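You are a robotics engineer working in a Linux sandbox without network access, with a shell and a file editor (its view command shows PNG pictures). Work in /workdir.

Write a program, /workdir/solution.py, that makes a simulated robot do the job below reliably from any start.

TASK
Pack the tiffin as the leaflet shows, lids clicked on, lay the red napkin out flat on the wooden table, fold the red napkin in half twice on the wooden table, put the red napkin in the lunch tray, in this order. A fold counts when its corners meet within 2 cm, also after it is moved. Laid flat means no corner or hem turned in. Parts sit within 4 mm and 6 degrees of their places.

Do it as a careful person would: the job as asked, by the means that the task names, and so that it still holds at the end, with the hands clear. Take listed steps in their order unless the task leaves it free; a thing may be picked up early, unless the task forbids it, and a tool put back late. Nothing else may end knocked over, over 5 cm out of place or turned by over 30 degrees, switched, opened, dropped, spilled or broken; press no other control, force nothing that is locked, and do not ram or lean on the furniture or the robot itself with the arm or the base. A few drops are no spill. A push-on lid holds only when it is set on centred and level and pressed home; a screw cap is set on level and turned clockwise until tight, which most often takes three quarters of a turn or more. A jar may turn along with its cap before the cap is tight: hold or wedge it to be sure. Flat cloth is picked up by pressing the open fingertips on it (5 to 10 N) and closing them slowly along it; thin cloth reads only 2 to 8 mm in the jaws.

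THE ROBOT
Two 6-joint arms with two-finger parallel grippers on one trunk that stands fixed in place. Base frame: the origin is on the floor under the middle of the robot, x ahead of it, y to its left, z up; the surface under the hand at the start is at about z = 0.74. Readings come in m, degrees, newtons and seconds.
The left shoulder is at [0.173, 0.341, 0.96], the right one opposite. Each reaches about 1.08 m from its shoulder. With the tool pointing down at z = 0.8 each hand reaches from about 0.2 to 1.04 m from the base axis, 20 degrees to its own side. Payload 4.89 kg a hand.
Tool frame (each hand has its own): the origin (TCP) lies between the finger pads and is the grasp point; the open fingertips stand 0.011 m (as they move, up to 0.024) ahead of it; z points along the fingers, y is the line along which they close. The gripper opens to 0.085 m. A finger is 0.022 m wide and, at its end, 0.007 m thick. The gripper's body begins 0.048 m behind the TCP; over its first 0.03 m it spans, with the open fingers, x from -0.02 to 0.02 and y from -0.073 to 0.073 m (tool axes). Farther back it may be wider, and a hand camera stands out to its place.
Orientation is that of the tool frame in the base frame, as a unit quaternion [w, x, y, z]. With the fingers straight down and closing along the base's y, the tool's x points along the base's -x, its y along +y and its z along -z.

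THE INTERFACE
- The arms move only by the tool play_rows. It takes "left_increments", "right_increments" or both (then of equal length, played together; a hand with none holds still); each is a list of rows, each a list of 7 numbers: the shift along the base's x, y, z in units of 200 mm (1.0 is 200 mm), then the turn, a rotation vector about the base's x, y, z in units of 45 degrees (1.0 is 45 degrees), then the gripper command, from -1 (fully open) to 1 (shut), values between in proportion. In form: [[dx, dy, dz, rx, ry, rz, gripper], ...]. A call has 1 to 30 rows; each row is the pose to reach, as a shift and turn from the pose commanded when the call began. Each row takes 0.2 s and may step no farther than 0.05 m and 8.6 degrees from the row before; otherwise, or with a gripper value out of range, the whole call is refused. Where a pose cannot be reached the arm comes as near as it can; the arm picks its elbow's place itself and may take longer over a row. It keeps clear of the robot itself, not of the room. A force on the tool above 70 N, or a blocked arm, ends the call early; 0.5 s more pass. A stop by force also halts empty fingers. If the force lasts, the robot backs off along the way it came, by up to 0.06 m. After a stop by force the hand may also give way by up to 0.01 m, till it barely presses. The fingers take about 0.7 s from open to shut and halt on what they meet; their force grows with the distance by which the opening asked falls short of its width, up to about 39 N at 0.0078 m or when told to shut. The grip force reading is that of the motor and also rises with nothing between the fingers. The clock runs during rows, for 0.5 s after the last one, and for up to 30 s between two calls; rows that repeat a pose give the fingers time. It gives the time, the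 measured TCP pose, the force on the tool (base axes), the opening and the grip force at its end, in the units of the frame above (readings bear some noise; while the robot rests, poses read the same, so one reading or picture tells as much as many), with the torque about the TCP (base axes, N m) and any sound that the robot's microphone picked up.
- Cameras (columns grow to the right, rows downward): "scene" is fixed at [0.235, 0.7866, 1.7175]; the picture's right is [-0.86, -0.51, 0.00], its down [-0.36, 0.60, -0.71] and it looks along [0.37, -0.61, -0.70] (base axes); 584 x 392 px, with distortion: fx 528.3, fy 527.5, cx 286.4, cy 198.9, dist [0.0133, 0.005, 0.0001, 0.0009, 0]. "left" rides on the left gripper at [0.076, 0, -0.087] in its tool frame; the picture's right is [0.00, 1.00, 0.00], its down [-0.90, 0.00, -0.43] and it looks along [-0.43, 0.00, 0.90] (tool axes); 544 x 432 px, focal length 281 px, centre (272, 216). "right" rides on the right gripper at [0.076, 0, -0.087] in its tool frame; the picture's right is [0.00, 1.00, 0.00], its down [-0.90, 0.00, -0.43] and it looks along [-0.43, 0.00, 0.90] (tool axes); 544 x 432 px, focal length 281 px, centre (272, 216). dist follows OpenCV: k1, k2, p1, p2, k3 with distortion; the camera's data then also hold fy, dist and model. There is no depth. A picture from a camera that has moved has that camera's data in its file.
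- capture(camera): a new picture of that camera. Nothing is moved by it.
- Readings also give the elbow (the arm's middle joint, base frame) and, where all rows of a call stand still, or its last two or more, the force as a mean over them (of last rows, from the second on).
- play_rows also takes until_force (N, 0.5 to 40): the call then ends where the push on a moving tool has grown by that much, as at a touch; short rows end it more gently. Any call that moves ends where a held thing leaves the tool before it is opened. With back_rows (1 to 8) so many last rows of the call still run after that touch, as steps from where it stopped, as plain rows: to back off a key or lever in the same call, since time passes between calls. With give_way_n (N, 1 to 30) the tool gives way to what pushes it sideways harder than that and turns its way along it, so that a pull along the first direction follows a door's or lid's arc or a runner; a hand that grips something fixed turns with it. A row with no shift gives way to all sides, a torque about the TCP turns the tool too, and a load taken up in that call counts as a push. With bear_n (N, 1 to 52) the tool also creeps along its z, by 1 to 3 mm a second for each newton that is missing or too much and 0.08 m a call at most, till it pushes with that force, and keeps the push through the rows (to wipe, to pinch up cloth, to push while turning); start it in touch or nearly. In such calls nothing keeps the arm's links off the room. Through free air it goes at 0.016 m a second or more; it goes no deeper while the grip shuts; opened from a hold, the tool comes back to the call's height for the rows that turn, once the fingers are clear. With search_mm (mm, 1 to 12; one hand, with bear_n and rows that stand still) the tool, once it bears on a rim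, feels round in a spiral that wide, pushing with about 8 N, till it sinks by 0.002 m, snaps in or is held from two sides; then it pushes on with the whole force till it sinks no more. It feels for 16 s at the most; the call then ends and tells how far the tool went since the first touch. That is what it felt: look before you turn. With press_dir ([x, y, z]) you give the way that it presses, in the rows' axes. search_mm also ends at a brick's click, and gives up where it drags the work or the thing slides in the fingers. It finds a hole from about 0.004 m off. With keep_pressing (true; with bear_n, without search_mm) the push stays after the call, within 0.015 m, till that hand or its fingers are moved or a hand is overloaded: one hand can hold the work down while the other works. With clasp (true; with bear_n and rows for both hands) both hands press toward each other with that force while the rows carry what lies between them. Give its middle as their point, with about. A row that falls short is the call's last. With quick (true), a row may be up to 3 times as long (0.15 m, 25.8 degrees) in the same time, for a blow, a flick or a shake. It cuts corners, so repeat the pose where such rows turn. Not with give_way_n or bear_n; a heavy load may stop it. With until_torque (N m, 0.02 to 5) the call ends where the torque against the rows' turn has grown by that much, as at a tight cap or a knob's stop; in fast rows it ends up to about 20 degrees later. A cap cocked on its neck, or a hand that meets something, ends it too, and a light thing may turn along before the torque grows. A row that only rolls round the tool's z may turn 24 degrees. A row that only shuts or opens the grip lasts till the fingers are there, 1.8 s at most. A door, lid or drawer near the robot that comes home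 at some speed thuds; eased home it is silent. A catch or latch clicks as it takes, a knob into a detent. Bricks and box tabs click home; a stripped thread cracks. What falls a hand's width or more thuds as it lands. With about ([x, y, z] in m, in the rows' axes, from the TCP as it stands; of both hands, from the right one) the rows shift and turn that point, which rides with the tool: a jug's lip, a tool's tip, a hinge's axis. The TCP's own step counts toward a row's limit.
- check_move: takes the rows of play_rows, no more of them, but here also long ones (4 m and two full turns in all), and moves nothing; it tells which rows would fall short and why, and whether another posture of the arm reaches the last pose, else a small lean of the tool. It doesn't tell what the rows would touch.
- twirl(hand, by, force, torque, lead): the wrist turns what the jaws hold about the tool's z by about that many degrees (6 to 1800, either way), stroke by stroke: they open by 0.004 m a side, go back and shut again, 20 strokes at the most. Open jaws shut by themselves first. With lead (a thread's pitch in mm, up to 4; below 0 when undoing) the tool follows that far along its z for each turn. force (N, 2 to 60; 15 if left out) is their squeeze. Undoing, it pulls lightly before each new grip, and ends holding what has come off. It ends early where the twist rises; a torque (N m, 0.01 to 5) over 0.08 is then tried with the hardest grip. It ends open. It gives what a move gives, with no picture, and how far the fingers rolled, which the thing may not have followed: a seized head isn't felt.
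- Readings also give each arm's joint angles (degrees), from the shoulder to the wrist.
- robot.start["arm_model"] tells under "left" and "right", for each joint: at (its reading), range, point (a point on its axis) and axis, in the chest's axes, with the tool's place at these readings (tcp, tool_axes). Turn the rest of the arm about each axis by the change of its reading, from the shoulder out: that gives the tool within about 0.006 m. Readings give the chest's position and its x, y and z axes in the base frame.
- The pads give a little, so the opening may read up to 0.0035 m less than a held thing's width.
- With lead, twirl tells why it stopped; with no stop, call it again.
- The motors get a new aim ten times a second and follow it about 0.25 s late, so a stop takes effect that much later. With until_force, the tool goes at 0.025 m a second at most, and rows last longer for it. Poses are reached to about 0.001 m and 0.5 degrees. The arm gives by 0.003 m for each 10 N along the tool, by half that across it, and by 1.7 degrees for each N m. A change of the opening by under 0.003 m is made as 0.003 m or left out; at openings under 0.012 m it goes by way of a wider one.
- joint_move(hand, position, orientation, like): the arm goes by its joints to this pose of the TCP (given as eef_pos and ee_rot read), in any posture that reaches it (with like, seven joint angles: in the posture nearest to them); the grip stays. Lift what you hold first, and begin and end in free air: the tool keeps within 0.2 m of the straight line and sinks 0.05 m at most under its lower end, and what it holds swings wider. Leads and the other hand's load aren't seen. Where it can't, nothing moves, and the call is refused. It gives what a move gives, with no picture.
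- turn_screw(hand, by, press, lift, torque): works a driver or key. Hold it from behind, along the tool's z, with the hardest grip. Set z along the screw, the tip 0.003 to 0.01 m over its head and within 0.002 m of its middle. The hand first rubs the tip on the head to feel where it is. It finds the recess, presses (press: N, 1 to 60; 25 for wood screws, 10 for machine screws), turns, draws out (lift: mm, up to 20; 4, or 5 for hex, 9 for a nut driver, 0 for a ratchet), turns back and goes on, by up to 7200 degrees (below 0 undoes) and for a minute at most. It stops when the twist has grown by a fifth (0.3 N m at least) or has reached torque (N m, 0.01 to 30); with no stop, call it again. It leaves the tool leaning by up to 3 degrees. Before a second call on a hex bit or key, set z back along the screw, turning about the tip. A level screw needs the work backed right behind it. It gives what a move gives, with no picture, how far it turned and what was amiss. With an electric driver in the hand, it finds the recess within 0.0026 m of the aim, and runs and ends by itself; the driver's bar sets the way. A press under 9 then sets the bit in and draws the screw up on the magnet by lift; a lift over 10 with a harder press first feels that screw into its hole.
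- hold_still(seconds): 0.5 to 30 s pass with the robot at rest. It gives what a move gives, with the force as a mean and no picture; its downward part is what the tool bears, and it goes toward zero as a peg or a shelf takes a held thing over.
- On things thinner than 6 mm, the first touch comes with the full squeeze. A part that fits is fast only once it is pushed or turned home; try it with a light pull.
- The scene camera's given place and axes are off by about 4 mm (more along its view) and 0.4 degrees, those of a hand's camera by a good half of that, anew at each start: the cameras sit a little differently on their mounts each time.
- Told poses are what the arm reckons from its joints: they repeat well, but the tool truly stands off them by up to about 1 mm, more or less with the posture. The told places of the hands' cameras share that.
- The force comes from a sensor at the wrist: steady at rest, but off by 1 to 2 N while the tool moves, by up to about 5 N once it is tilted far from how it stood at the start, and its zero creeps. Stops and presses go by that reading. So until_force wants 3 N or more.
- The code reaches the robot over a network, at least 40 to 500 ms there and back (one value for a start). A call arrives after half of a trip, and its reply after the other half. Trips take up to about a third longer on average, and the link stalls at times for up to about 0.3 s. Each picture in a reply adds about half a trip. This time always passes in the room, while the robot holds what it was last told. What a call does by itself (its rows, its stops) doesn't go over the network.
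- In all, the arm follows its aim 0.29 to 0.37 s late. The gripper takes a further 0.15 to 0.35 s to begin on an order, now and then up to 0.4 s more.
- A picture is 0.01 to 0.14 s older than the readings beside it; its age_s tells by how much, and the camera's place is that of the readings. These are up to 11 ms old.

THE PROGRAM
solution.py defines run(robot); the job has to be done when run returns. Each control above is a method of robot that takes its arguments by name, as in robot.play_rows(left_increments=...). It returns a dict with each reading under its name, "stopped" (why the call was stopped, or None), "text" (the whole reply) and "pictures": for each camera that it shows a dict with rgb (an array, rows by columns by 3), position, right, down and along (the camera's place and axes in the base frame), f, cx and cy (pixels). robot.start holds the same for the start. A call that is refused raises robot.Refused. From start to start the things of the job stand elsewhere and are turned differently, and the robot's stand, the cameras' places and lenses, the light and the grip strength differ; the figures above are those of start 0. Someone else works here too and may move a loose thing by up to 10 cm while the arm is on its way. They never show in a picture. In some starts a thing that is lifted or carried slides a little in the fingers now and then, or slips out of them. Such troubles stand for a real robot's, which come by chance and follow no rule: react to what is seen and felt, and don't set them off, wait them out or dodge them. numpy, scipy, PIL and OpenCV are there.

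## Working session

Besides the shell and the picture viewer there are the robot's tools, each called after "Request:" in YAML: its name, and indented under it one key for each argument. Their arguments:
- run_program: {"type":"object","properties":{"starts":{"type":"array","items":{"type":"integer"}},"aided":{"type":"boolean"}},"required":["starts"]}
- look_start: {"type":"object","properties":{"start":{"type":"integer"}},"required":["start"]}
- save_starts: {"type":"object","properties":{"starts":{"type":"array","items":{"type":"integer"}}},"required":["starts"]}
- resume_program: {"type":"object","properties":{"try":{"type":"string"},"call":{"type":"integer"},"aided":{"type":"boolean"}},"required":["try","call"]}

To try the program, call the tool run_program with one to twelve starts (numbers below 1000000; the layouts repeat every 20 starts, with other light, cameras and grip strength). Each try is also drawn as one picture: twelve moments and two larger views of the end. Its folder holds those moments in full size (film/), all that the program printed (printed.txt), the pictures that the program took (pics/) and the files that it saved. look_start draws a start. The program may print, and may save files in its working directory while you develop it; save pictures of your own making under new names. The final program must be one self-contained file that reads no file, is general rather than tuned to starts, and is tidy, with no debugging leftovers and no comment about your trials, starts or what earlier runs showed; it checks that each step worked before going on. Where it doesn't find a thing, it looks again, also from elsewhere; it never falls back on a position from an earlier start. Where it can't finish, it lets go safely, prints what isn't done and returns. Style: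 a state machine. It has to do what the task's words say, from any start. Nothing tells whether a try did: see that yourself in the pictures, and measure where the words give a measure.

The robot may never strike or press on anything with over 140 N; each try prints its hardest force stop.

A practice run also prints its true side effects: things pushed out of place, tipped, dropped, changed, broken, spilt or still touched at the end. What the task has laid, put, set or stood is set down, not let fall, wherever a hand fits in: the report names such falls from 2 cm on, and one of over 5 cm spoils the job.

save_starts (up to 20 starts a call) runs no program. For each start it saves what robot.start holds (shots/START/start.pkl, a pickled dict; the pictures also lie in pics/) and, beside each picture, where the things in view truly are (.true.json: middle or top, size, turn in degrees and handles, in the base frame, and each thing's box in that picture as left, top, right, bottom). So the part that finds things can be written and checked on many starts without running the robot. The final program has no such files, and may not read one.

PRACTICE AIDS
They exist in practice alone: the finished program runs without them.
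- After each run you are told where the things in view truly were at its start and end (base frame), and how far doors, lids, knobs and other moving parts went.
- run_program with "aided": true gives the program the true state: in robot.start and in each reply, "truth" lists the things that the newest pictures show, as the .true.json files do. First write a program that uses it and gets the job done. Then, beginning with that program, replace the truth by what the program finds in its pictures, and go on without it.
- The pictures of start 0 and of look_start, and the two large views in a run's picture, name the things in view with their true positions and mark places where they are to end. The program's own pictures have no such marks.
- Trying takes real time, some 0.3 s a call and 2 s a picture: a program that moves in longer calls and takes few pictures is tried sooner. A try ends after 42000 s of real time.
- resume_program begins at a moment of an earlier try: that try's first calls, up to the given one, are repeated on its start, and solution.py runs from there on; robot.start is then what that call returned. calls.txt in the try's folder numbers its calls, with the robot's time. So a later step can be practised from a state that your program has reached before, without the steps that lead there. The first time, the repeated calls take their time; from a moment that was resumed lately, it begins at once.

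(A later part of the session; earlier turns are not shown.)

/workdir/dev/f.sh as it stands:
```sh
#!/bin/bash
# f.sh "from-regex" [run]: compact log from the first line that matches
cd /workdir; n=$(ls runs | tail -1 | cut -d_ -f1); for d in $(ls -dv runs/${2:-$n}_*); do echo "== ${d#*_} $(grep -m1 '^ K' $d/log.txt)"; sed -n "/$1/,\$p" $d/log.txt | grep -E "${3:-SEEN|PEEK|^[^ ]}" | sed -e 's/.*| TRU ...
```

Request:
run_program:
  starts: [0,1,2,3,4,5,6,7,8,9,10,11]
  aided: true

```text
start 0: the program ran to its end; ended at 280 s after 163 calls; force stops 0; side effects: none; picture: runs/050_start0/film.png
truly, at the start (base frame, m): bottom tiffin tin middle [0.676, 0.269, 0.771], turned -90.0 degrees; mini mayo tub middle [0.575, 0.343, 0.762], turned 104.0 degrees; cooling ring middle [0.681, 0.401, 0.758], turned -90.0 degrees; cutlet tin middle [0.814, 0.269, 0.773], turned -90.0 degrees; white tub lid middle [0.556, 0.26, 0.755], turned -48.0 degrees; tiffin lid middle [0.814, 0.399, 0.765], turned -90.0 degrees; red napkin middle [0.734, 0.007, 0.754], its own corners [[0.901, 0.091, 0.741], [0.894, -0.089, 0.744], [0.569, -0.078, 0.741], [0.573, 0.087, 0.742]], 40% lying open; wooden table top [0.892, 0.005, 0.74], turned -90.0 degrees; lunch tray top [0.665, -0.324, 0.744], turned -89.0 degrees; lunch tray middle [0.665, -0.324, 0.749], turned -89.0 degrees
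truly, at the end (base frame, m): bottom tiffin tin middle [0.676, 0.269, 0.771], turned -90.0 degrees; mini mayo tub middle [0.575, 0.343, 0.762], turned 104.0 degrees; cooling ring middle [0.681, 0.401, 0.758], turned -90.0 degrees; cutlet tin middle [0.814, 0.269, 0.773], turned -90.0 degrees; white tub lid middle [0.556, 0.26, 0.755], turned -48.0 degrees; tiffin lid middle [0.814, 0.399, 0.765], turned -90.0 degrees; red napkin middle [0.661, -0.324, 0.747], its own corners [[0.743, -0.228, 0.745], [0.74, -0.229, 0.746], [0.74, -0.24, 0.747], [0.745, -0.254, 0.754]], 25% lying open; wooden table top [0.892, 0.005, 0.74], turned -90.0 degrees; lunch tray top [0.665, -0.324, 0.744], turned -89.0 degrees; lunch tray middle [0.665, -0.324, 0.749], turned -89.0 degrees; tiffin board middle [0.706, 0.333, 0.744], turned -90.0 degrees

start 1: the program ran to its end; ended at 346 s after 168 calls; force stops 0; side effects: none; picture: runs/050_start1/film.png
truly, at the start (base frame, m): bottom tiffin tin middle [0.576, 0.119, 0.771], turned -90.0 degrees; mini mayo tub middle [0.446, 0.218, 0.762], turned -34.0 degrees; cooling ring middle [0.581, 0.251, 0.758], turned -90.0 degrees; cutlet tin middle [0.714, 0.119, 0.773], turned -90.0 degrees; white tub lid middle [0.471, 0.113, 0.755], turned 20.0 degrees; tiffin lid middle [0.714, 0.249, 0.765], turned -90.0 degrees; red napkin middle [0.634, -0.143, 0.754], its own corners [[0.801, -0.059, 0.741], [0.794, -0.238, 0.744], [0.469, -0.228, 0.741], [0.473, -0.063, 0.742]], 40% lying open; wooden table top [0.793, -0.145, 0.74], turned -90.0 degrees; lunch tray top [0.591, -0.473, 0.744], turned -90.0 degrees; tiffin board middle [0.606, 0.183, 0.744], turned -90.0 degrees; lunch tray middle [0.591, -0.473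, 0.749], turned -90.0 degrees; tiffin leaflet middle [0.981, -0.025, 0.873], turned -90.0 degrees
truly, at the end (base frame, m): bottom tiffin tin middle [0.576, 0.119, 0.771], turned -90.0 degrees; mini mayo tub middle [0.446, 0.218, 0.762], turned -34.0 degrees; cooling ring middle [0.581, 0.251, 0.758], turned -90.0 degrees; cutlet tin middle [0.714, 0.119, 0.773], turned -90.0 degrees; white tub lid middle [0.471, 0.113, 0.755], turned 20.0 degrees; tiffin lid middle [0.714, 0.249, 0.765], turned -90.0 degrees; red napkin middle [0.581, -0.463, 0.752], its own corners [[0.706, -0.429, 0.745], [0.588, -0.331, 0.76], [0.603, -0.332, 0.763], [0.699, -0.444, 0.751]], 27% lying open; wooden table top [0.793, -0.145, 0.74], turned -90.0 degrees; lunch tray top [0.591, -0.473, 0.744], turned -90.0 degrees; lunch tray middle [0.591, -0.473, 0.749], turned -90.0 degrees; tiffin board middle [0.606, 0.183, 0.744], turned -90.0 degrees

start 2: the program ran to its end; ended at 281 s after 164 calls; force stops 0; side effects: none; picture: runs/050_start2/film.png
truly, at the start (base frame, m): bottom tiffin tin middle [0.626, 0.169, 0.771], turned -90.0 degrees; mini mayo tub middle [0.539, 0.349, 0.762], turned -172.0 degrees; cooling ring middle [0.631, 0.301, 0.758], turned -90.0 degrees; cutlet tin middle [0.764, 0.169, 0.773], turned -90.0 degrees; white tub lid middle [0.492, 0.264, 0.755], turned -20.0 degrees; tiffin lid middle [0.764, 0.299, 0.765], turned -90.0 degrees; red napkin middle [0.684, -0.093, 0.754], its own corners [[0.851, -0.009, 0.741], [0.844, -0.188, 0.744], [0.519, -0.178, 0.741], [0.523, -0.013, 0.742]], 40% lying open; lunch tray top [0.641, -0.423, 0.744], turned -90.0 degrees; tiffin board middle [0.656, 0.233, 0.744], turned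 -90.0 degrees; lunch tray middle [0.641, -0.423, 0.749], turned -90.0 degrees
truly, at the end (base frame, m): bottom tiffin tin middle [0.626, 0.169, 0.771], turned -90.0 degrees; mini mayo tub middle [0.539, 0.349, 0.762], turned -172.0 degrees; cooling ring middle [0.631, 0.301, 0.758], turned -90.0 degrees; cutlet tin middle [0.764, 0.169, 0.773], turned -90.0 degrees; white tub lid middle [0.492, 0.264, 0.755], turned -20.0 degrees; tiffin lid middle [0.764, 0.299, 0.765], turned -90.0 degrees; red napkin middle [0.63, -0.421, 0.748], its own corners [[0.704, -0.317, 0.745], [0.702, -0.322, 0.746], [0.698, -0.33, 0.747], [0.702, -0.342, 0.755]], 25% lying open; wooden table top [0.843, -0.095, 0.74], turned -90.0 degrees; lunch tray top [0.641, -0.423, 0.744], turned -90.0 degrees; lunch tray middle [0.641, -0.423, 0.749], turned -90.0 degrees; tiffin board middle [0.656, 0.233, 0.744], turned -90.0 degrees

start 3: the program ran to its end; ended at 285 s after 166 calls; force stops 0; side effects: none; picture: runs/050_start3/film.png
truly, at the start (base frame, m): bottom tiffin tin middle [0.576, 0.169, 0.771], turned -90.0 degrees; mini mayo tub middle [0.46, 0.103, 0.76], turned 32.0 degrees; cooling ring middle [0.581, 0.301, 0.758], turned -90.0 degrees; cutlet tin middle [0.714, 0.169, 0.773], turned -90.0 degrees; white tub lid middle [0.443, 0.223, 0.755], turned 40.0 degrees; tiffin lid middle [0.714, 0.299, 0.765], turned -90.0 degrees; red napkin middle [0.634, -0.093, 0.754], its own corners [[0.801, -0.009, 0.741], [0.794, -0.189, 0.744], [0.469, -0.178, 0.741], [0.473, -0.013, 0.742]], 40% lying open; wooden table top [0.792, -0.095, 0.74], turned -90.0 degrees; lunch tray top [0.591, -0.423, 0.744], turned -90.0 degrees; tiffin board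 middle [0.606, 0.233, 0.744], turned -90.0 degrees; lunch tray middle [0.591, -0.423, 0.749], turned -90.0 degrees; tiffin leaflet middle [0.981, 0.025, 0.873], turned -90.0 degrees
truly, at the end (base frame, m): bottom tiffin tin middle [0.576, 0.169, 0.771], turned -90.0 degrees; mini mayo tub middle [0.46, 0.103, 0.76], turned 32.0 degrees; cooling ring middle [0.581, 0.301, 0.758], turned -90.0 degrees; cutlet tin middle [0.714, 0.169, 0.773], turned -90.0 degrees; white tub lid middle [0.443, 0.223, 0.755], turned 40.0 degrees; tiffin lid middle [0.714, 0.299, 0.765], turned -90.0 degrees; red napkin middle [0.59, -0.421, 0.748], its own corners [[0.677, -0.341, 0.745], [0.669, -0.329, 0.745], [0.674, -0.331, 0.745], [0.68, -0.357, 0.752]], 25% lying open; wooden table top [0.792, -0.095, 0.74], turned -90.0 degrees; lunch tray top [0.591, -0.423, 0.744], turned -90.0 degrees; lunch tray middle [0.591, -0.423, 0.749], turned -90.0 degrees; tiffin board middle [0.606, 0.233, 0.744], turned -90.0 degrees

start 4: the program ran to its end; ended at 166 s after 89 calls; force stops 0; side effects: lunch napkin is still touched; picture: runs/050_start4/film.png
truly, at the start (base frame, m): bottom tiffin tin middle [0.724, 0.168, 0.771], turned -91.0 degrees; mini mayo tub middle [0.609, 0.326, 0.762], turned 130.0 degrees; cooling ring middle [0.732, 0.3, 0.758], turned -91.0 degrees; cutlet tin middle [0.862, 0.166, 0.773], turned -91.0 degrees; white tub lid middle [0.597, 0.097, 0.751], turned -172.0 degrees; tiffin lid middle [0.864, 0.296, 0.765], turned -91.0 degrees; red napkin middle [0.784, -0.093, 0.754], its own corners [[0.951, -0.009, 0.741], [0.944, -0.189, 0.744], [0.619, -0.178, 0.741], [0.623, -0.013, 0.742]], 40% lying open; wooden table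 top [0.942, -0.095, 0.74], turned -90.0 degrees; lunch tray top [0.741, -0.423, 0.744], turned -90.0 degrees; tiffin board middle [0.755, 0.232, 0.744], turned -91.0 degrees
truly, at the end (base frame, m): bottom tiffin tin middle [0.724, 0.168, 0.771], turned -91.0 degrees; mini mayo tub middle [0.609, 0.326, 0.762], turned 130.0 degrees; cooling ring middle [0.732, 0.3, 0.758], turned -91.0 degrees; cutlet tin middle [0.862, 0.166, 0.773], turned -91.0 degrees; white tub lid middle [0.597, 0.097, 0.751], turned -172.0 degrees; tiffin lid middle [0.864, 0.296, 0.765], turned -91.0 degrees; red napkin middle [0.813, -0.11, 0.796], its own corners [[0.943, -0.132, 0.781], [0.915, -0.075, 0.775], [0.701, -0.275, 0.741], [0.694, 0.042, 0.748]], 51% lying open; tiffin leaflet middle [1.131, 0.025, 0.873], turned -90.0 degrees; lunch tray middle [0.741, -0.423, 0.749], turned -90.0 degrees; tiffin board middle [0.755, 0.232, 0.744], turned -91.0 degrees
fold_once the napkin is not in the fingers

start 5: the program ran to its end; ended at 325 s after 174 calls; force stops 0; side effects: none; picture: runs/050_start5/film.png
truly, at the start (base frame, m): bottom tiffin tin middle [0.726, 0.277, 0.771], turned -90.0 degrees; mini mayo tub middle [0.581, 0.424, 0.759], turned 161.0 degrees; cooling ring middle [0.731, 0.409, 0.758], turned -90.0 degrees; cutlet tin middle [0.864, 0.277, 0.773], turned -90.0 degrees; white tub lid middle [0.592, 0.307, 0.755], turned -14.0 degrees; tiffin lid middle [0.864, 0.407, 0.765], turned -90.0 degrees; red napkin middle [0.784, 0.007, 0.754], its own corners [[0.951, 0.091, 0.741], [0.944, -0.089, 0.744], [0.619, -0.078, 0.741], [0.623, 0.087, 0.742]], 40% lying open; wooden table top [0.942, 0.005, 0.74], turned -90.0 degrees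; lunch tray top [0.741, -0.323, 0.744], turned -90.0 degrees; lunch tray middle [0.741, -0.323, 0.749], turned -90.0 degrees; tiffin board middle [0.756, 0.341, 0.744], turned -90.0 degrees
truly, at the end (base frame, m): bottom tiffin tin middle [0.726, 0.277, 0.771], turned -90.0 degrees; mini mayo tub middle [0.581, 0.424, 0.759], turned 161.0 degrees; cooling ring middle [0.731, 0.409, 0.758], turned -90.0 degrees; cutlet tin middle [0.864, 0.277, 0.773], turned -90.0 degrees; white tub lid middle [0.592, 0.307, 0.755], turned -14.0 degrees; tiffin lid middle [0.864, 0.407, 0.765], turned -90.0 degrees; red napkin middle [0.739, -0.309, 0.752], its own corners [[0.858, -0.269, 0.745], [0.769, -0.191, 0.769], [0.779, -0.195, 0.768], [0.858, -0.281, 0.751]], 26% lying open; wooden table top [0.942, 0.005, 0.74], turned -90.0 degrees; lunch tray top [0.741, -0.323, 0.744], turned -90.0 degrees; lunch tray middle [0.741, -0.323, 0.749], turned -90.0 degrees; tiffin board middle [0.756, 0.341, 0.744], turned -90.0 degrees

start 6: the program ran to its end; ended at 285 s after 167 calls; force stops 0; side effects: none; picture: runs/050_start6/film.png
truly, at the start (base frame, m): bottom tiffin tin middle [0.626, 0.219, 0.771], turned -90.0 degrees; mini mayo tub middle [0.507, 0.302, 0.762], turned -4.0 degrees; cooling ring middle [0.631, 0.351, 0.758], turned -90.0 degrees; cutlet tin middle [0.764, 0.219, 0.773], turned -90.0 degrees; white tub lid middle [0.507, 0.149, 0.752], turned -59.0 degrees; tiffin lid middle [0.764, 0.349, 0.765], turned -90.0 degrees; red napkin middle [0.684, -0.043, 0.754], its own corners [[0.851, 0.041, 0.741], [0.844, -0.139, 0.744], [0.519, -0.128, 0.741], [0.523, 0.037, 0.742]], 40% lying open; wooden table top [0.842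, -0.045, 0.74], turned -90.0 degrees; lunch tray top [0.641, -0.373, 0.744], turned -90.0 degrees; tiffin board middle [0.656, 0.283, 0.744], turned -90.0 degrees; lunch tray middle [0.641, -0.373, 0.749], turned -90.0 degrees; tiffin leaflet middle [1.031, 0.075, 0.873], turned -90.0 degrees
truly, at the end (base frame, m): bottom tiffin tin middle [0.626, 0.219, 0.771], turned -90.0 degrees; mini mayo tub middle [0.507, 0.302, 0.762], turned -4.0 degrees; cooling ring middle [0.631, 0.351, 0.758], turned -90.0 degrees; cutlet tin middle [0.764, 0.219, 0.773], turned -90.0 degrees; white tub lid middle [0.507, 0.149, 0.752], turned -59.0 degrees; tiffin lid middle [0.764, 0.349, 0.765], turned -90.0 degrees; red napkin middle [0.621, -0.357, 0.751], its own corners [[0.736, -0.292, 0.745], [0.665, -0.244, 0.765], [0.613, -0.224, 0.766], [0.705, -0.295, 0.751]], 31% lying open; wooden table top [0.842, -0.045, 0.74], turned -90.0 degrees; lunch tray top [0.641, -0.373, 0.744], turned -90.0 degrees; lunch tray middle [0.641, -0.373, 0.749], turned -90.0 degrees; tiffin board middle [0.656, 0.283, 0.744], turned -90.0 degrees

start 7: the program ran to its end; ended at 284 s after 166 calls; force stops 0; side effects: none; picture: runs/050_start7/film.png
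truly, at the start (base frame, m): bottom tiffin tin middle [0.623, 0.177, 0.771], turned -90.0 degrees; mini mayo tub middle [0.519, 0.22, 0.762], turned -166.0 degrees; cooling ring middle [0.628, 0.309, 0.758], turned -90.0 degrees; cutlet tin middle [0.761, 0.177, 0.773], turned -90.0 degrees; white tub lid middle [0.524, 0.099, 0.751], turned 71.0 degrees; tiffin lid middle [0.761, 0.307, 0.765], turned -90.0 degrees; red napkin middle [0.684, -0.093, 0.754], its own corners [[0.851, -0.009, 0.741], [0.844, -0.188, 0.744], [0.519, -0.178, 0.741], [0.523, -0.013, 0.742]], 40% lying open; wooden table top [0.843, -0.095, 0.74], turned -90.0 degrees; lunch tray top [0.619, -0.427, 0.744], turned -92.0 degrees; tiffin board middle [0.653, 0.241, 0.744], turned -90.0 degrees; lunch tray middle [0.619, -0.427, 0.749], turned -92.0 degrees
truly, at the end (base frame, m): bottom tiffin tin middle [0.623, 0.177, 0.771], turned -90.0 degrees; mini mayo tub middle [0.519, 0.22, 0.762], turned -166.0 degrees; cooling ring middle [0.628, 0.309, 0.758], turned -90.0 degrees; cutlet tin middle [0.761, 0.177, 0.773], turned -90.0 degrees; white tub lid middle [0.524, 0.099, 0.751], turned 71.0 degrees; tiffin lid middle [0.761, 0.307, 0.765], turned -90.0 degrees; red napkin middle [0.614, -0.397, 0.753], its own corners [[0.716, -0.368, 0.745], [0.636, -0.266, 0.741], [0.588, -0.243, 0.741], [0.741, -0.398, 0.747]], 30% lying open; wooden table top [0.843, -0.095, 0.74], turned -90.0 degrees; lunch tray top [0.619, -0.426, 0.744], turned -92.0 degrees; lunch tray middle [0.619, -0.426, 0.749], turned -92.0 degrees; tiffin board middle [0.653, 0.241, 0.744], turned -90.0 degrees

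start 8: the program ran to its end; ended at 302 s after 163 calls; force stops 0; side effects: none; picture: runs/050_start8/film.png
truly, at the start (base frame, m): bottom tiffin tin middle [0.626, 0.169, 0.771], turned -90.0 degrees; mini mayo tub middle [0.48, 0.306, 0.759], turned 49.0 degrees; cooling ring middle [0.631, 0.301, 0.758], turned -90.0 degrees; cutlet tin middle [0.764, 0.169, 0.773], turned -90.0 degrees; white tub lid middle [0.511, 0.09, 0.751], turned 173.0 degrees; tiffin lid middle [0.764, 0.299, 0.765], turned -90.0 degrees; red napkin middle [0.684, -0.093, 0.754], its own corners [[0.851, -0.009, 0.741], [0.844, -0.188, 0.744], [0.519, -0.178, 0.741], [0.523, -0.013, 0.742]], 40% lying open; wooden table top [0.843, -0.095, 0.74], turned -90.0 degrees; lunch tray top [0.641, -0.423, 0.744], turned -90.0 degrees; lunch tray middle [0.641, -0.423, 0.749], turned -90.0 degrees; tiffin board middle [0.656, 0.233, 0.744], turned -90.0 degrees
truly, at the end (base frame, m): bottom tiffin tin middle [0.626, 0.169, 0.771], turned -90.0 degrees; mini mayo tub middle [0.48, 0.306, 0.759], turned 49.0 degrees; cooling ring middle [0.631, 0.301, 0.758], turned -90.0 degrees; cutlet tin middle [0.764, 0.169, 0.773], turned -90.0 degrees; white tub lid middle [0.511, 0.09, 0.751], turned 173.0 degrees; tiffin lid middle [0.764, 0.299, 0.765], turned -90.0 degrees; red napkin middle [0.637, -0.427, 0.748], its own corners [[0.725, -0.336, 0.745], [0.721, -0.337, 0.746], [0.718, -0.344, 0.75], [0.718, -0.358, 0.757]], 24% lying open; wooden table top [0.843, -0.095, 0.74], turned -90.0 degrees; lunch tray top [0.641, -0.423, 0.744], turned -90.0 degrees; lunch tray middle [0.641, -0.423, 0.749], turned -90.0 degrees; tiffin board middle [0.656, 0.233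, 0.744], turned -90.0 degrees

start 9: the program ran to its end; ended at 285 s after 168 calls; force stops 0; side effects: none; picture: runs/050_start9/film.png
truly, at the start (base frame, m): bottom tiffin tin middle [0.526, 0.319, 0.771], turned -90.0 degrees; mini mayo tub middle [0.425, 0.401, 0.762], turned -75.0 degrees; cooling ring middle [0.531, 0.451, 0.758], turned -90.0 degrees; cutlet tin middle [0.664, 0.319, 0.773], turned -90.0 degrees; white tub lid middle [0.389, 0.257, 0.751], turned -57.0 degrees; tiffin lid middle [0.664, 0.449, 0.765], turned -90.0 degrees; red napkin middle [0.584, 0.057, 0.754], its own corners [[0.751, 0.141, 0.741], [0.744, -0.039, 0.744], [0.419, -0.028, 0.741], [0.423, 0.137, 0.742]], 40% lying open; wooden table top [0.742, 0.055, 0.74], turned -90.0 degrees; lunch tray top [0.541, -0.273, 0.744], turned -90.0 degrees; tiffin board middle [0.556, 0.383, 0.744], turned -90.0 degrees; lunch tray middle [0.541, -0.273, 0.749], turned -90.0 degrees; tiffin leaflet middle [0.931, 0.175, 0.873], turned -90.0 degrees
truly, at the end (base frame, m): bottom tiffin tin middle [0.526, 0.319, 0.771], turned -90.0 degrees; mini mayo tub middle [0.425, 0.401, 0.762], turned -75.0 degrees; cooling ring middle [0.531, 0.451, 0.758], turned -90.0 degrees; cutlet tin middle [0.664, 0.319, 0.773], turned -90.0 degrees; white tub lid middle [0.389, 0.257, 0.751], turned -57.0 degrees; tiffin lid middle [0.664, 0.449, 0.765], turned -90.0 degrees; red napkin middle [0.537, -0.264, 0.748], its own corners [[0.617, -0.173, 0.745], [0.617, -0.172, 0.746], [0.618, -0.172, 0.747], [0.617, -0.199, 0.754]], 25% lying open; wooden table top [0.742, 0.055, 0.74], turned -90.0 degrees; lunch tray top [0.541, -0.273, 0.744], turned -90.0 degrees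; lunch tray middle [0.541, -0.273, 0.749], turned -90.0 degrees; tiffin board middle [0.556, 0.383, 0.744], turned -90.0 degrees

start 10: the program ran to its end; ended at 321 s after 165 calls; force stops 0; side effects: none; picture: runs/050_start10/film.png
truly, at the start (base frame, m): bottom tiffin tin middle [0.607, 0.177, 0.768], turned 86.0 degrees; mini mayo tub middle [0.529, 0.447, 0.76], turned 50.0 degrees; cooling ring middle [0.679, 0.405, 0.758], turned -89.0 degrees; cutlet tin middle [0.813, 0.274, 0.773], turned -89.0 degrees; white tub lid middle [0.575, 0.286, 0.755], turned -89.0 degrees; tiffin lid middle [0.812, 0.404, 0.765], turned -89.0 degrees; red napkin middle [0.734, 0.007, 0.754], its own corners [[0.901, 0.091, 0.741], [0.894, -0.089, 0.744], [0.569, -0.078, 0.741], [0.573, 0.087, 0.742]], 40% lying open; wooden table top [0.892, 0.005, 0.74], turned -90.0 degrees; lunch tray top [0.691, -0.323, 0.744], turned -90.0 degrees; tiffin board middle [0.705, 0.337, 0.744], turned -89.0 degrees; lunch tray middle [0.691, -0.323, 0.749], turned -90.0 degrees
truly, at the end (base frame, m): bottom tiffin tin middle [0.607, 0.177, 0.768], turned 86.0 degrees; mini mayo tub middle [0.529, 0.447, 0.76], turned 50.0 degrees; cooling ring middle [0.679, 0.405, 0.758], turned -89.0 degrees; cutlet tin middle [0.813, 0.274, 0.773], turned -89.0 degrees; white tub lid middle [0.575, 0.286, 0.755], turned -89.0 degrees; tiffin lid middle [0.812, 0.404, 0.765], turned -89.0 degrees; red napkin middle [0.67, -0.318, 0.749], its own corners [[0.764, -0.228, 0.745], [0.686, -0.2, 0.763], [0.688, -0.2, 0.763], [0.786, -0.277, 0.75]], 30% lying open; wooden table top [0.892, 0.005, 0.74], turned -90.0 degrees; lunch tray top [0.691, -0.323, 0.744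], turned -90.0 degrees; lunch tray middle [0.691, -0.323, 0.749], turned -90.0 degrees; tiffin board middle [0.705, 0.337, 0.744], turned -89.0 degrees

start 11: the program ran to its end; ended at 293 s after 166 calls; force stops 0; side effects: none; picture: runs/050_start11/film.png
truly, at the start (base frame, m): bottom tiffin tin middle [0.577, 0.217, 0.771], turned -87.0 degrees; mini mayo tub middle [0.472, 0.372, 0.762], turned -89.0 degrees; cooling ring middle [0.575, 0.349, 0.758], turned -87.0 degrees; cutlet tin middle [0.715, 0.224, 0.773], turned -87.0 degrees; white tub lid middle [0.438, 0.252, 0.754], turned 176.0 degrees; tiffin lid middle [0.708, 0.354, 0.765], turned -87.0 degrees; red napkin middle [0.634, -0.043, 0.754], its own corners [[0.801, 0.041, 0.741], [0.794, -0.138, 0.744], [0.469, -0.128, 0.741], [0.473, 0.037, 0.742]], 40% lying open; wooden table top [0.793, -0.045, 0.74], turned -90.0 degrees; lunch tray top [0.591, -0.373, 0.744], turned -90.0 degrees; tiffin board middle [0.604, 0.282, 0.744], turned -87.0 degrees; lunch tray middle [0.591, -0.373, 0.749], turned -90.0 degrees; tiffin leaflet middle [0.981, 0.075, 0.873], turned -90.0 degrees
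truly, at the end (base frame, m): bottom tiffin tin middle [0.577, 0.217, 0.771], turned -87.0 degrees; mini mayo tub middle [0.472, 0.372, 0.762], turned -89.0 degrees; cooling ring middle [0.575, 0.349, 0.758], turned -87.0 degrees; cutlet tin middle [0.715, 0.224, 0.773], turned -87.0 degrees; white tub lid middle [0.438, 0.252, 0.754], turned 176.0 degrees; tiffin lid middle [0.708, 0.354, 0.765], turned -87.0 degrees; red napkin middle [0.589, -0.357, 0.751], its own corners [[0.708, -0.322, 0.745], [0.624, -0.238, 0.769], [0.634, -0.24, 0.768], [0.706, -0.344, 0.751]], 27% lying open; wooden table top [0.793, -0.045, 0.74], turned -90.0 degrees; lunch tray top [0.591, -0.373, 0.744], turned -90.0 degrees; lunch tray middle [0.591, -0.373, 0.749], turned -90.0 degrees; tiffin board middle [0.604, 0.282, 0.744], turned -87.0 degrees
```

```bash
cd /workdir && dev/f.sh "PEEK down1" 050 "SEEN|PEEK (up2|pinch3|end)|^[^ ]"
```

```text
== start0  K {'cross': 0, 'in3': 0.018, 'gap3': 0.05, 'lean3': 0, 'f3': 20}
 SEEN 369,92,1 367,93,1 9,82,1 14,90,9 top 17 PAIRS 2 12 p30 c102
 up2 204,87,19 204,88,17 198,85,15 176,92,24 top 198 SPREAD 29 0.0029 0.0029 p32 c112
 SEEN 42,91,1 40,90,1 38,88,2 44,94,10 top 18 SPREAD 12 p35 c125
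 SEEN 239,62,1 238,64,1 235,66,2 243,60,10 top 18 SPREAD 13 p38 c140
 pinch3 238,56,1 236,58,1 234,60,2 241,53,11 top 30 SPREAD 13 0.0851 0.0029 p40 c149
 end 243,-222,5 240,-223,6 240,-234,7 245,-248,14 top 34 SPREAD 28 0.0851 0.0851 p45 c163
== start1  K {'cross': 90, 'in3': 0.015, 'gap3': 0.044, 'lean3': 20, 'f3': 22, 'off': 0.004}
 SEEN 369,92,2 366,93,1 8,87,1 13,89,9 top 14 PAIRS 3 10 p30 c102
 up2 187,101,30 193,48,1 150,16,1 158,94,27 top 197 SPREAD 97 0.0015 0.0041 p32 c112
 SEEN 48,100,1 -9,-38,0 -13,-23,0 38,87,8 top 37 DIAG 4 p35 c125
 SEEN 284,48,1 145,104,1 161,109,1 271,57,9 top 38 DIAG 3 p38 c140
 pinch3 285,42,1 142,100,1 156,105,1 275,38,8 top 41 DIAG -3 0.0852 0.0024 p40 c149
 end 304,-273,5 186,-175,20 201,-176,23 297,-288,11 top 39 DIAG -16 0.0852 0.0852 p45 c168
== start2  K {'cross': 0, 'in3': 0.016, 'gap3': 0.046, 'lean3': 15, 'f3': 28, 'off': -0.004}
 SEEN 372,88,1 369,90,1 11,79,1 16,87,9 top 14 PAIRS 4 12 p30 c102
 up2 198,86,18 197,87,17 182,80,17 171,80,26 top 198 SPREAD 29 0.0028 0.002 p32 c112
 SEEN 43,90,1 41,89,1 39,82,2 46,85,11 top 25 SPREAD 12 p35 c125
 SEEN 274,67,1 273,68,1 266,70,2 269,63,11 top 25 SPREAD 12 p38 c140
 pinch3 270,64,1 268,66,1 261,68,2 265,62,11 top 35 SPREAD 12 0.0852 0.0036 p40 c149
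 end 253,-210,5 251,-215,6 247,-223,7 251,-235,15 top 34 SPREAD 27 0.0852 0.0852 p45 c164
== start3  K {'cross': 90, 'in3': 0.015, 'gap3': 0.044, 'lean3': 10, 'f3': 12, 'in2': 0.01}
 SEEN 374,90,1 374,88,1 16,87,1 17,89,8 top 18 PAIRS 2 7 p30 c102
 up2 211,90,20 210,81,14 208,85,15 167,92,30 top 199 SPREAD 47 0.002 0.0027 p32 c112
 SEEN 41,91,1 32,80,1 33,85,1 46,93,9 top 24 SPREAD 21 p35 c125
 SEEN 274,64,1 262,73,1 267,72,2 276,59,9 top 24 SPREAD 21 p38 c140
 pinch3 275,56,1 264,66,1 268,65,1 277,48,10 top 25 SPREAD 24 0.085 0.002 p40 c149
 end 276,-234,5 268,-222,5 273,-224,5 279,-250,12 top 29 SPREAD 31 0.085 0.0846 p45 c166
== start4  K {'cross': 0, 'in3': 0.018, 'gap3': 0.05, 'lean3': 0, 'f3': 20, 'in2': 0.017}
== start5  K {'cross': 90, 'in3': 0.015, 'gap3': 0.044, 'lean3': 20, 'f3': 22}
 SEEN 369,93,1 368,94,1 9,86,1 13,87,10 top 17 PAIRS 1 10 p33 c108
 up2 199,88,29 198,19,1 154,25,1 170,88,34 top 209 SPREAD 82 0.0019 0.0029 p35 c119
 SEEN 36,82,1 -2,-42,1 -5,-31,0 41,84,9 top 58 DIAG -13 p38 c132
 SEEN 273,62,1 148,97,1 159,100,1 276,56,8 top 53 DIAG -14 p41 c147
 pinch3 275,56,1 148,94,1 159,97,1 277,49,9 top 53 DIAG -14 0.0851 0.0064 p43 c156
 end 307,-264,5 218,-186,29 228,-190,28 307,-276,11 top 37 DIAG -17 0.0851 0.0851 p48 c174
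== start6  K {'cross': 0, 'in3': 0.016, 'gap3': 0.046, 'lean3': 15, 'f3': 28}
 SEEN 371,94,1 365,88,1 7,77,1 15,88,9 top 20 PAIRS 8 16 p30 c104
 up2 203,83,18 238,26,1 139,-29,1 175,66,19 top 198 PAIRS 69 103 0.0019 0.0025 p32 c115
 SEEN 38,86,1 -9,-1,-1 -19,-56,-2 40,73,8 top 25 DIAG 64 p35 c128
 SEEN 293,50,1 208,95,1 154,105,1 282,45,8 top 20 DIAG 60 p38 c143
 pinch3 295,45,1 210,91,1 155,102,1 282,40,8 top 34 DIAG 63 0.0853 0.0043 p40 c152
 end 284,-233,5 213,-185,25 161,-165,26 253,-236,11 top 38 DIAG 76 0.0853 0.0849 p45 c167
== start7  K {'cross': 90, 'in3': 0.015, 'gap3': 0.044, 'lean3': 10, 'f3': 12, 'off': 0.004}
 SEEN 370,93,1 366,93,1 7,82,1 13,89,8 top 16 PAIRS 4 12 p30 c102
 up2 197,82,18 260,3,1 127,-13,1 184,81,23 top 198 DIAG 8 0.0021 0.0021 p32 c112
 SEEN 42,81,1 -20,-52,-20 -28,-88,-33 50,96,7 top 27 DIAG 20 p35 c125
 SEEN 272,36,1 139,106,1 100,121,1 289,27,6 top 28 DIAG 22 p38 c140
 pinch3 274,30,1 135,100,1 91,108,1 291,19,6 top 27 DIAG 23 0.0852 0.0024 p40 c149
 end 267,-265,5 187,-163,1 139,-140,1 292,-295,7 top 37 DIAG 10 0.0852 0.0852 p45 c166
== start8  K {'cross': 0, 'in3': 0.018, 'gap3': 0.05, 'lean3': 0, 'f3': 20, 'off': -0.004}
 SEEN 373,90,2 371,87,1 18,92,1 19,90,10 top 12 PAIRS 4 9 p30 c102
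 up2 204,88,18 201,87,17 191,84,14 176,84,26 top 199 SPREAD 29 0.0024 0.0024 p32 c112
 SEEN 44,95,1 42,92,2 41,88,2 50,89,12 top 13 SPREAD 14 p35 c125
 SEEN 273,64,1 269,65,2 265,66,2 267,58,12 top 13 SPREAD 14 p38 c140
 pinch3 271,61,1 267,63,2 262,64,2 263,55,13 top 29 SPREAD 16 0.0848 0.0048 p40 c149
 end 274,-229,5 270,-230,6 267,-237,10 267,-251,17 top 37 SPREAD 26 0.0848 0.0853 p45 c163
== start9  K {'cross': 90, 'in3': 0.015, 'gap3': 0.044, 'lean3': 20, 'f3': 22, 'in2': 0.01}
 SEEN 374,88,2 373,87,1 16,87,1 17,87,9 top 10 PAIRS 2 8 p30 c104
 up2 200,90,19 199,90,20 178,89,20 165,87,29 top 199 SPREAD 37 0.0033 0.0026 p32 c114
 SEEN 38,85,1 38,84,2 38,85,2 43,86,10 top 11 SPREAD 10 p35 c127
 SEEN 277,69,1 276,69,2 277,68,2 278,63,10 top 12 SPREAD 11 p38 c142
 pinch3 276,61,1 275,61,2 276,61,3 278,51,11 top 25 SPREAD 14 0.0851 0.0069 p40 c151
 end 266,-214,5 266,-213,6 267,-213,7 266,-240,14 top 31 SPREAD 28 0.0851 0.0851 p45 c168
== start10  K {'cross': 0, 'in3': 0.016, 'gap3': 0.046, 'lean3': 15, 'f3': 28, 'in2': 0.017}
 SEEN 379,92,1 367,95,1 9,78,1 23,108,5 top 15 PAIRS 12 33 p30 c103
 up2 191,74,3 220,24,1 151,1,1 174,111,44 top 200 PAIRS 58 120 0.002 0.0032 p32 c113
 SEEN 24,77,1 -6,-6,0 -4,-4,1 63,110,5 top 29 DIAG -49 p35 c126
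 SEEN 265,77,1 182,103,1 184,102,1 299,42,4 top 28 DIAG -47 p38 c141
 pinch3 268,72,1 183,98,1 186,97,1 299,36,5 top 38 DIAG -46 0.0852 0.0032 p40 c150
 end 265,-217,5 187,-189,23 189,-189,23 287,-266,10 top 34 DIAG -44 0.0852 0.0852 p45 c165
== start11  K {'cross': 90, 'in3': 0.015, 'gap3': 0.044, 'lean3': 10, 'f3': 12}
 SEEN 371,93,1 365,85,1 9,81,1 16,88,9 top 19 PAIRS 10 13 p29 c100
 up2 190,89,17 209,43,1 151,30,1 162,87,25 top 196 SPREAD 73 0.0021 0.0028 p31 c110
 SEEN 42,93,1 -8,-29,0 -10,-12,0 44,88,8 top 41 DIAG -11 p34 c123
 SEEN 284,59,1 169,106,1 184,107,1 279,56,8 top 34 DIAG -10 p37 c138
 pinch3 287,54,1 167,104,1 181,106,1 281,51,8 top 32 DIAG -8 0.0851 0.0064 p39 c148
 end 307,-260,5 223,-176,29 233,-178,28 305,-282,11 top 39 DIAG -22 0.0851 0.0851 p44 c166
```

```bash
cd /workdir && wc -l src/* dev/* && cat src/a_head.py src/d_rig.py
```

```text
    74 src/a_head.py
   120 src/b_view.py
   235 src/c_rims.py
   103 src/d_rig.py
   383 src/e_tiffin.py
   146 src/f_sheet.py
    84 src/g_cloth.py
   216 src/h_napkin.py
    74 src/z_run.py
   110 dev/base.py
     5 dev/build.sh
    12 dev/crop.py
     9 dev/crops.py
    17 dev/data.py
    26 dev/e1.py
    20 dev/e2.py
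    32 dev/e3.py
    28 dev/e4.py
    13 dev/e5.py
     3 dev/f.sh
   164 dev/h_carryover.py
    53 dev/hook.py
     1 dev/keys.txt
    36 dev/kin.py
    98 dev/lab.py
     2 dev/last.sh
    14 dev/mont.py
     1 dev/mounts.pkl
    16 dev/pk.py
     3 dev/s.sh
  1051 dev/sol.py
    15 dev/t.py
    11 dev/t1.py
    27 dev/t2.py
    31 dev/t3.py
    13 dev/t4.py
    10 dev/t5.py
    19 dev/t6.py
    14 dev/x.py
  3289 total
"""Packs the tiffin, lays the napkin out flat, folds it twice and puts it in the tray.

Lengths are in metres and in the base frame, angles in degrees, forces in newtons.
"""
import collections
import enum
import itertools
from dataclasses import dataclass
from typing import Callable

import cv2
import numpy as np
from scipy import ndimage
from scipy.optimize import least_squares
from scipy.spatial.transform import Rotation

LEFT, RIGHT = 'left', 'right'
TABLE = 0.740
BOARD = TABLE + 0.008
OPEN = 0.085
UP = np.array([0.0, 0.0, 1.0])
ARM_BASES = {LEFT: np.array([0.06, 0.42]), RIGHT: np.array([0.06, -0.42])}


class Trouble(Exception):
    """A step did not work out."""


# ---------------------------------------------------------------- geometry

def at(point, z):
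    return np.array([point[0], point[1], z], float)


def length(vector):
    return float(np.linalg.norm(vector))


def unit(vector):
    return np.asarray(vector, float) / max(length(vector), 1e-9)


def heading(vector):
    return float(np.degrees(np.arctan2(vector[1], vector[0])))


def toward(angle):
    return np.array([np.cos(np.radians(angle)), np.sin(np.radians(angle)), 0.0])


def turn(axis, angle):
    return Rotation.from_rotvec(unit(axis) * angle, degrees=True)


def swing(start, end):
    """The shortest turn that takes one unit vector to another."""
    return turn(np.cross(start, end), np.degrees(np.arccos(np.clip(start @ end, -1, 1))))


def down(yaw=0.0):
    """Fingers straight down; at yaw 0 they close along y and the camera is on the robot's side."""
    return turn(UP, yaw) * turn([0, 1, 0], 180)


def tip_length(gap):
    """How far the fingertips stand ahead of the TCP at this opening."""
    return float(np.interp(gap, [0, 0.02, 0.04, 0.06, 0.073, OPEN], [0.024, 0.024, 0.0228, 0.0193, 0.0158, 0.011]))


def stretch(hand, point):
    """How far a point lies beyond the easy reach of a hand that points straight down."""
    return max(0.0, length(point[:2] - ARM_BASES[hand]) - 0.84)


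# ---------------------------------------------------------------- moving the arms

@dataclass
class Pose:
    pos: np.ndarray
    rot: Rotation
    gap: float

    def shifted(self, shift):
        return Pose(self.pos + shift, self.rot, self.gap)

    def at_height(self, z):
        return Pose(at(self.pos, z), self.rot, self.gap)

    def opened(self, gap):
        return Pose(self.pos, self.rot, gap)


class Rig:
    """Moves the hands to absolute poses, and keeps the latest readings and sounds."""

    def __init__(self, robot):
        self.robot, self.readings = robot, robot.start
        self.cameras = {LEFT: Camera(), RIGHT: Camera()}
        self.aims = {hand: Pose(self.pos(hand), self.rot(hand), min(self.gap(hand), OPEN)) for hand in self.cameras}
        self.sounds = ''

    def pos(self, hand):
        return np.array(self.readings[hand + '_eef_pos'], float)

    def rot(self, hand):
        return Rotation.from_quat(np.roll(self.readings[hand + '_ee_rot'], -1))

    def gap(self, hand):
        return float(self.readings[hand + '_finger_gap'])

    def force(self, hand):
        return np.array(self.readings[hand + '_contact_force'], float)

    def here(self, hand):
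        return Pose(self.pos(hand), self.rot(hand), self.aims[hand].gap)

    def look(self, hand):
        reply = self.robot.capture(camera=hand)
        keep(self, hand, reply)  #DBG
        return self.cameras[hand].view(reply['pictures'][hand], self.pos(hand), self.rot(hand), self.gap(hand))

    def _row(self, hand, goal, share):
        aim = self.aims[hand]
        shift, twist = (goal.pos - aim.pos) / 0.2, (goal.rot * aim.rot.inv()).as_rotvec(degrees=True) / 45
        grip = 1 - 2 * (aim.gap + share * (goal.gap - aim.gap)) / OPEN
        return [float(value) for value in (*shift * share, *twist * share, np.clip(grip, -1, 1))]

    def play(self, goals, step=0.045, rows=1, hold=0, **options):
        """Moves the hands together on straight lines. Gives the reason if the robot stopped early."""
        while True:
            count = rows
            for hand, goal in goals.items():
                angle = np.degrees((goal.rot * self.aims[hand].rot.inv()).magnitude())
                count = max(count, int(np.ceil(max(length(goal.pos - self.aims[hand].pos) / step, angle / 8.4))))
            now = min(count, 30 - hold)
            shares = [row / count for row in range(1, now + 1)] + [now / count] * hold
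            self.readings = self.robot.play_rows(**options, **{
                hand + '_increments': [self._row(hand, goal, share) for share in shares] for hand, goal in goals.items()})
            self.sounds += str(self.readings.get('heard', ''))
            for hand, goal in goals.items():
                on_goal = length(self.pos(hand) - goal.pos) < 0.0015 and (self.rot(hand) * goal.rot.inv()).magnitude() < 0.015
                as_told = on_goal and not self.readings['stopped'] and 'bear_n' not in options
                self.aims[hand] = goal if as_told else self.here(hand).opened(goal.gap)
            played(self, goals, options)  #DBG
            if self.readings['stopped'] or now == count:
                return self.readings['stopped']

    def move(self, goals, step=0.045, within=0.004):
        """Moves through free air and makes sure that the hands arrive."""
        for _ in range(3):
            stopped = self.play(goals, step)
            if stopped and 'left the tool' not in stopped:
                raise Trouble('a hand met something on its way')
            if not stopped and all(length(self.pos(hand) - goal.pos) < within for hand, goal in goals.items()):
                return
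        raise Trouble('a hand cannot get to where it should')

    def travel(self, goals, clear, step=0.045, within=0.004):
        """Goes up to a clear height, across, and down again."""
        low = {hand: self.aims[hand].at_height(clear) for hand in goals if self.pos(hand)[2] < clear - 0.01}
        if low:
            self.move(low, min(step, 0.03), within=max(within, 0.03))
        if any(goal.pos[2] < clear - 0.01 for goal in goals.values()):
            self.move({hand: goal.at_height(max(goal.pos[2], clear)) for hand, goal in goals.items()}, step, 0.05)
        self.move(goals, step, within)

    def feel(self, goals, force=4.0, step=0.004):
        """Moves slowly until the goal or a touch. Says whether it touched."""
        return bool(self.play(goals, step, until_force=force))

    def grip(self, hands, gap, rows=1, **options):
        self.play({hand: self.aims[hand].opened(gap) for hand in hands}, rows=rows, hold=1, **options)

    def press(self, hands, force, rows=5, **options):
        self.play({hand: self.aims[hand] for hand in hands}, rows=rows, bear_n=force, press_dir=[0, 0, -1], **options)
```

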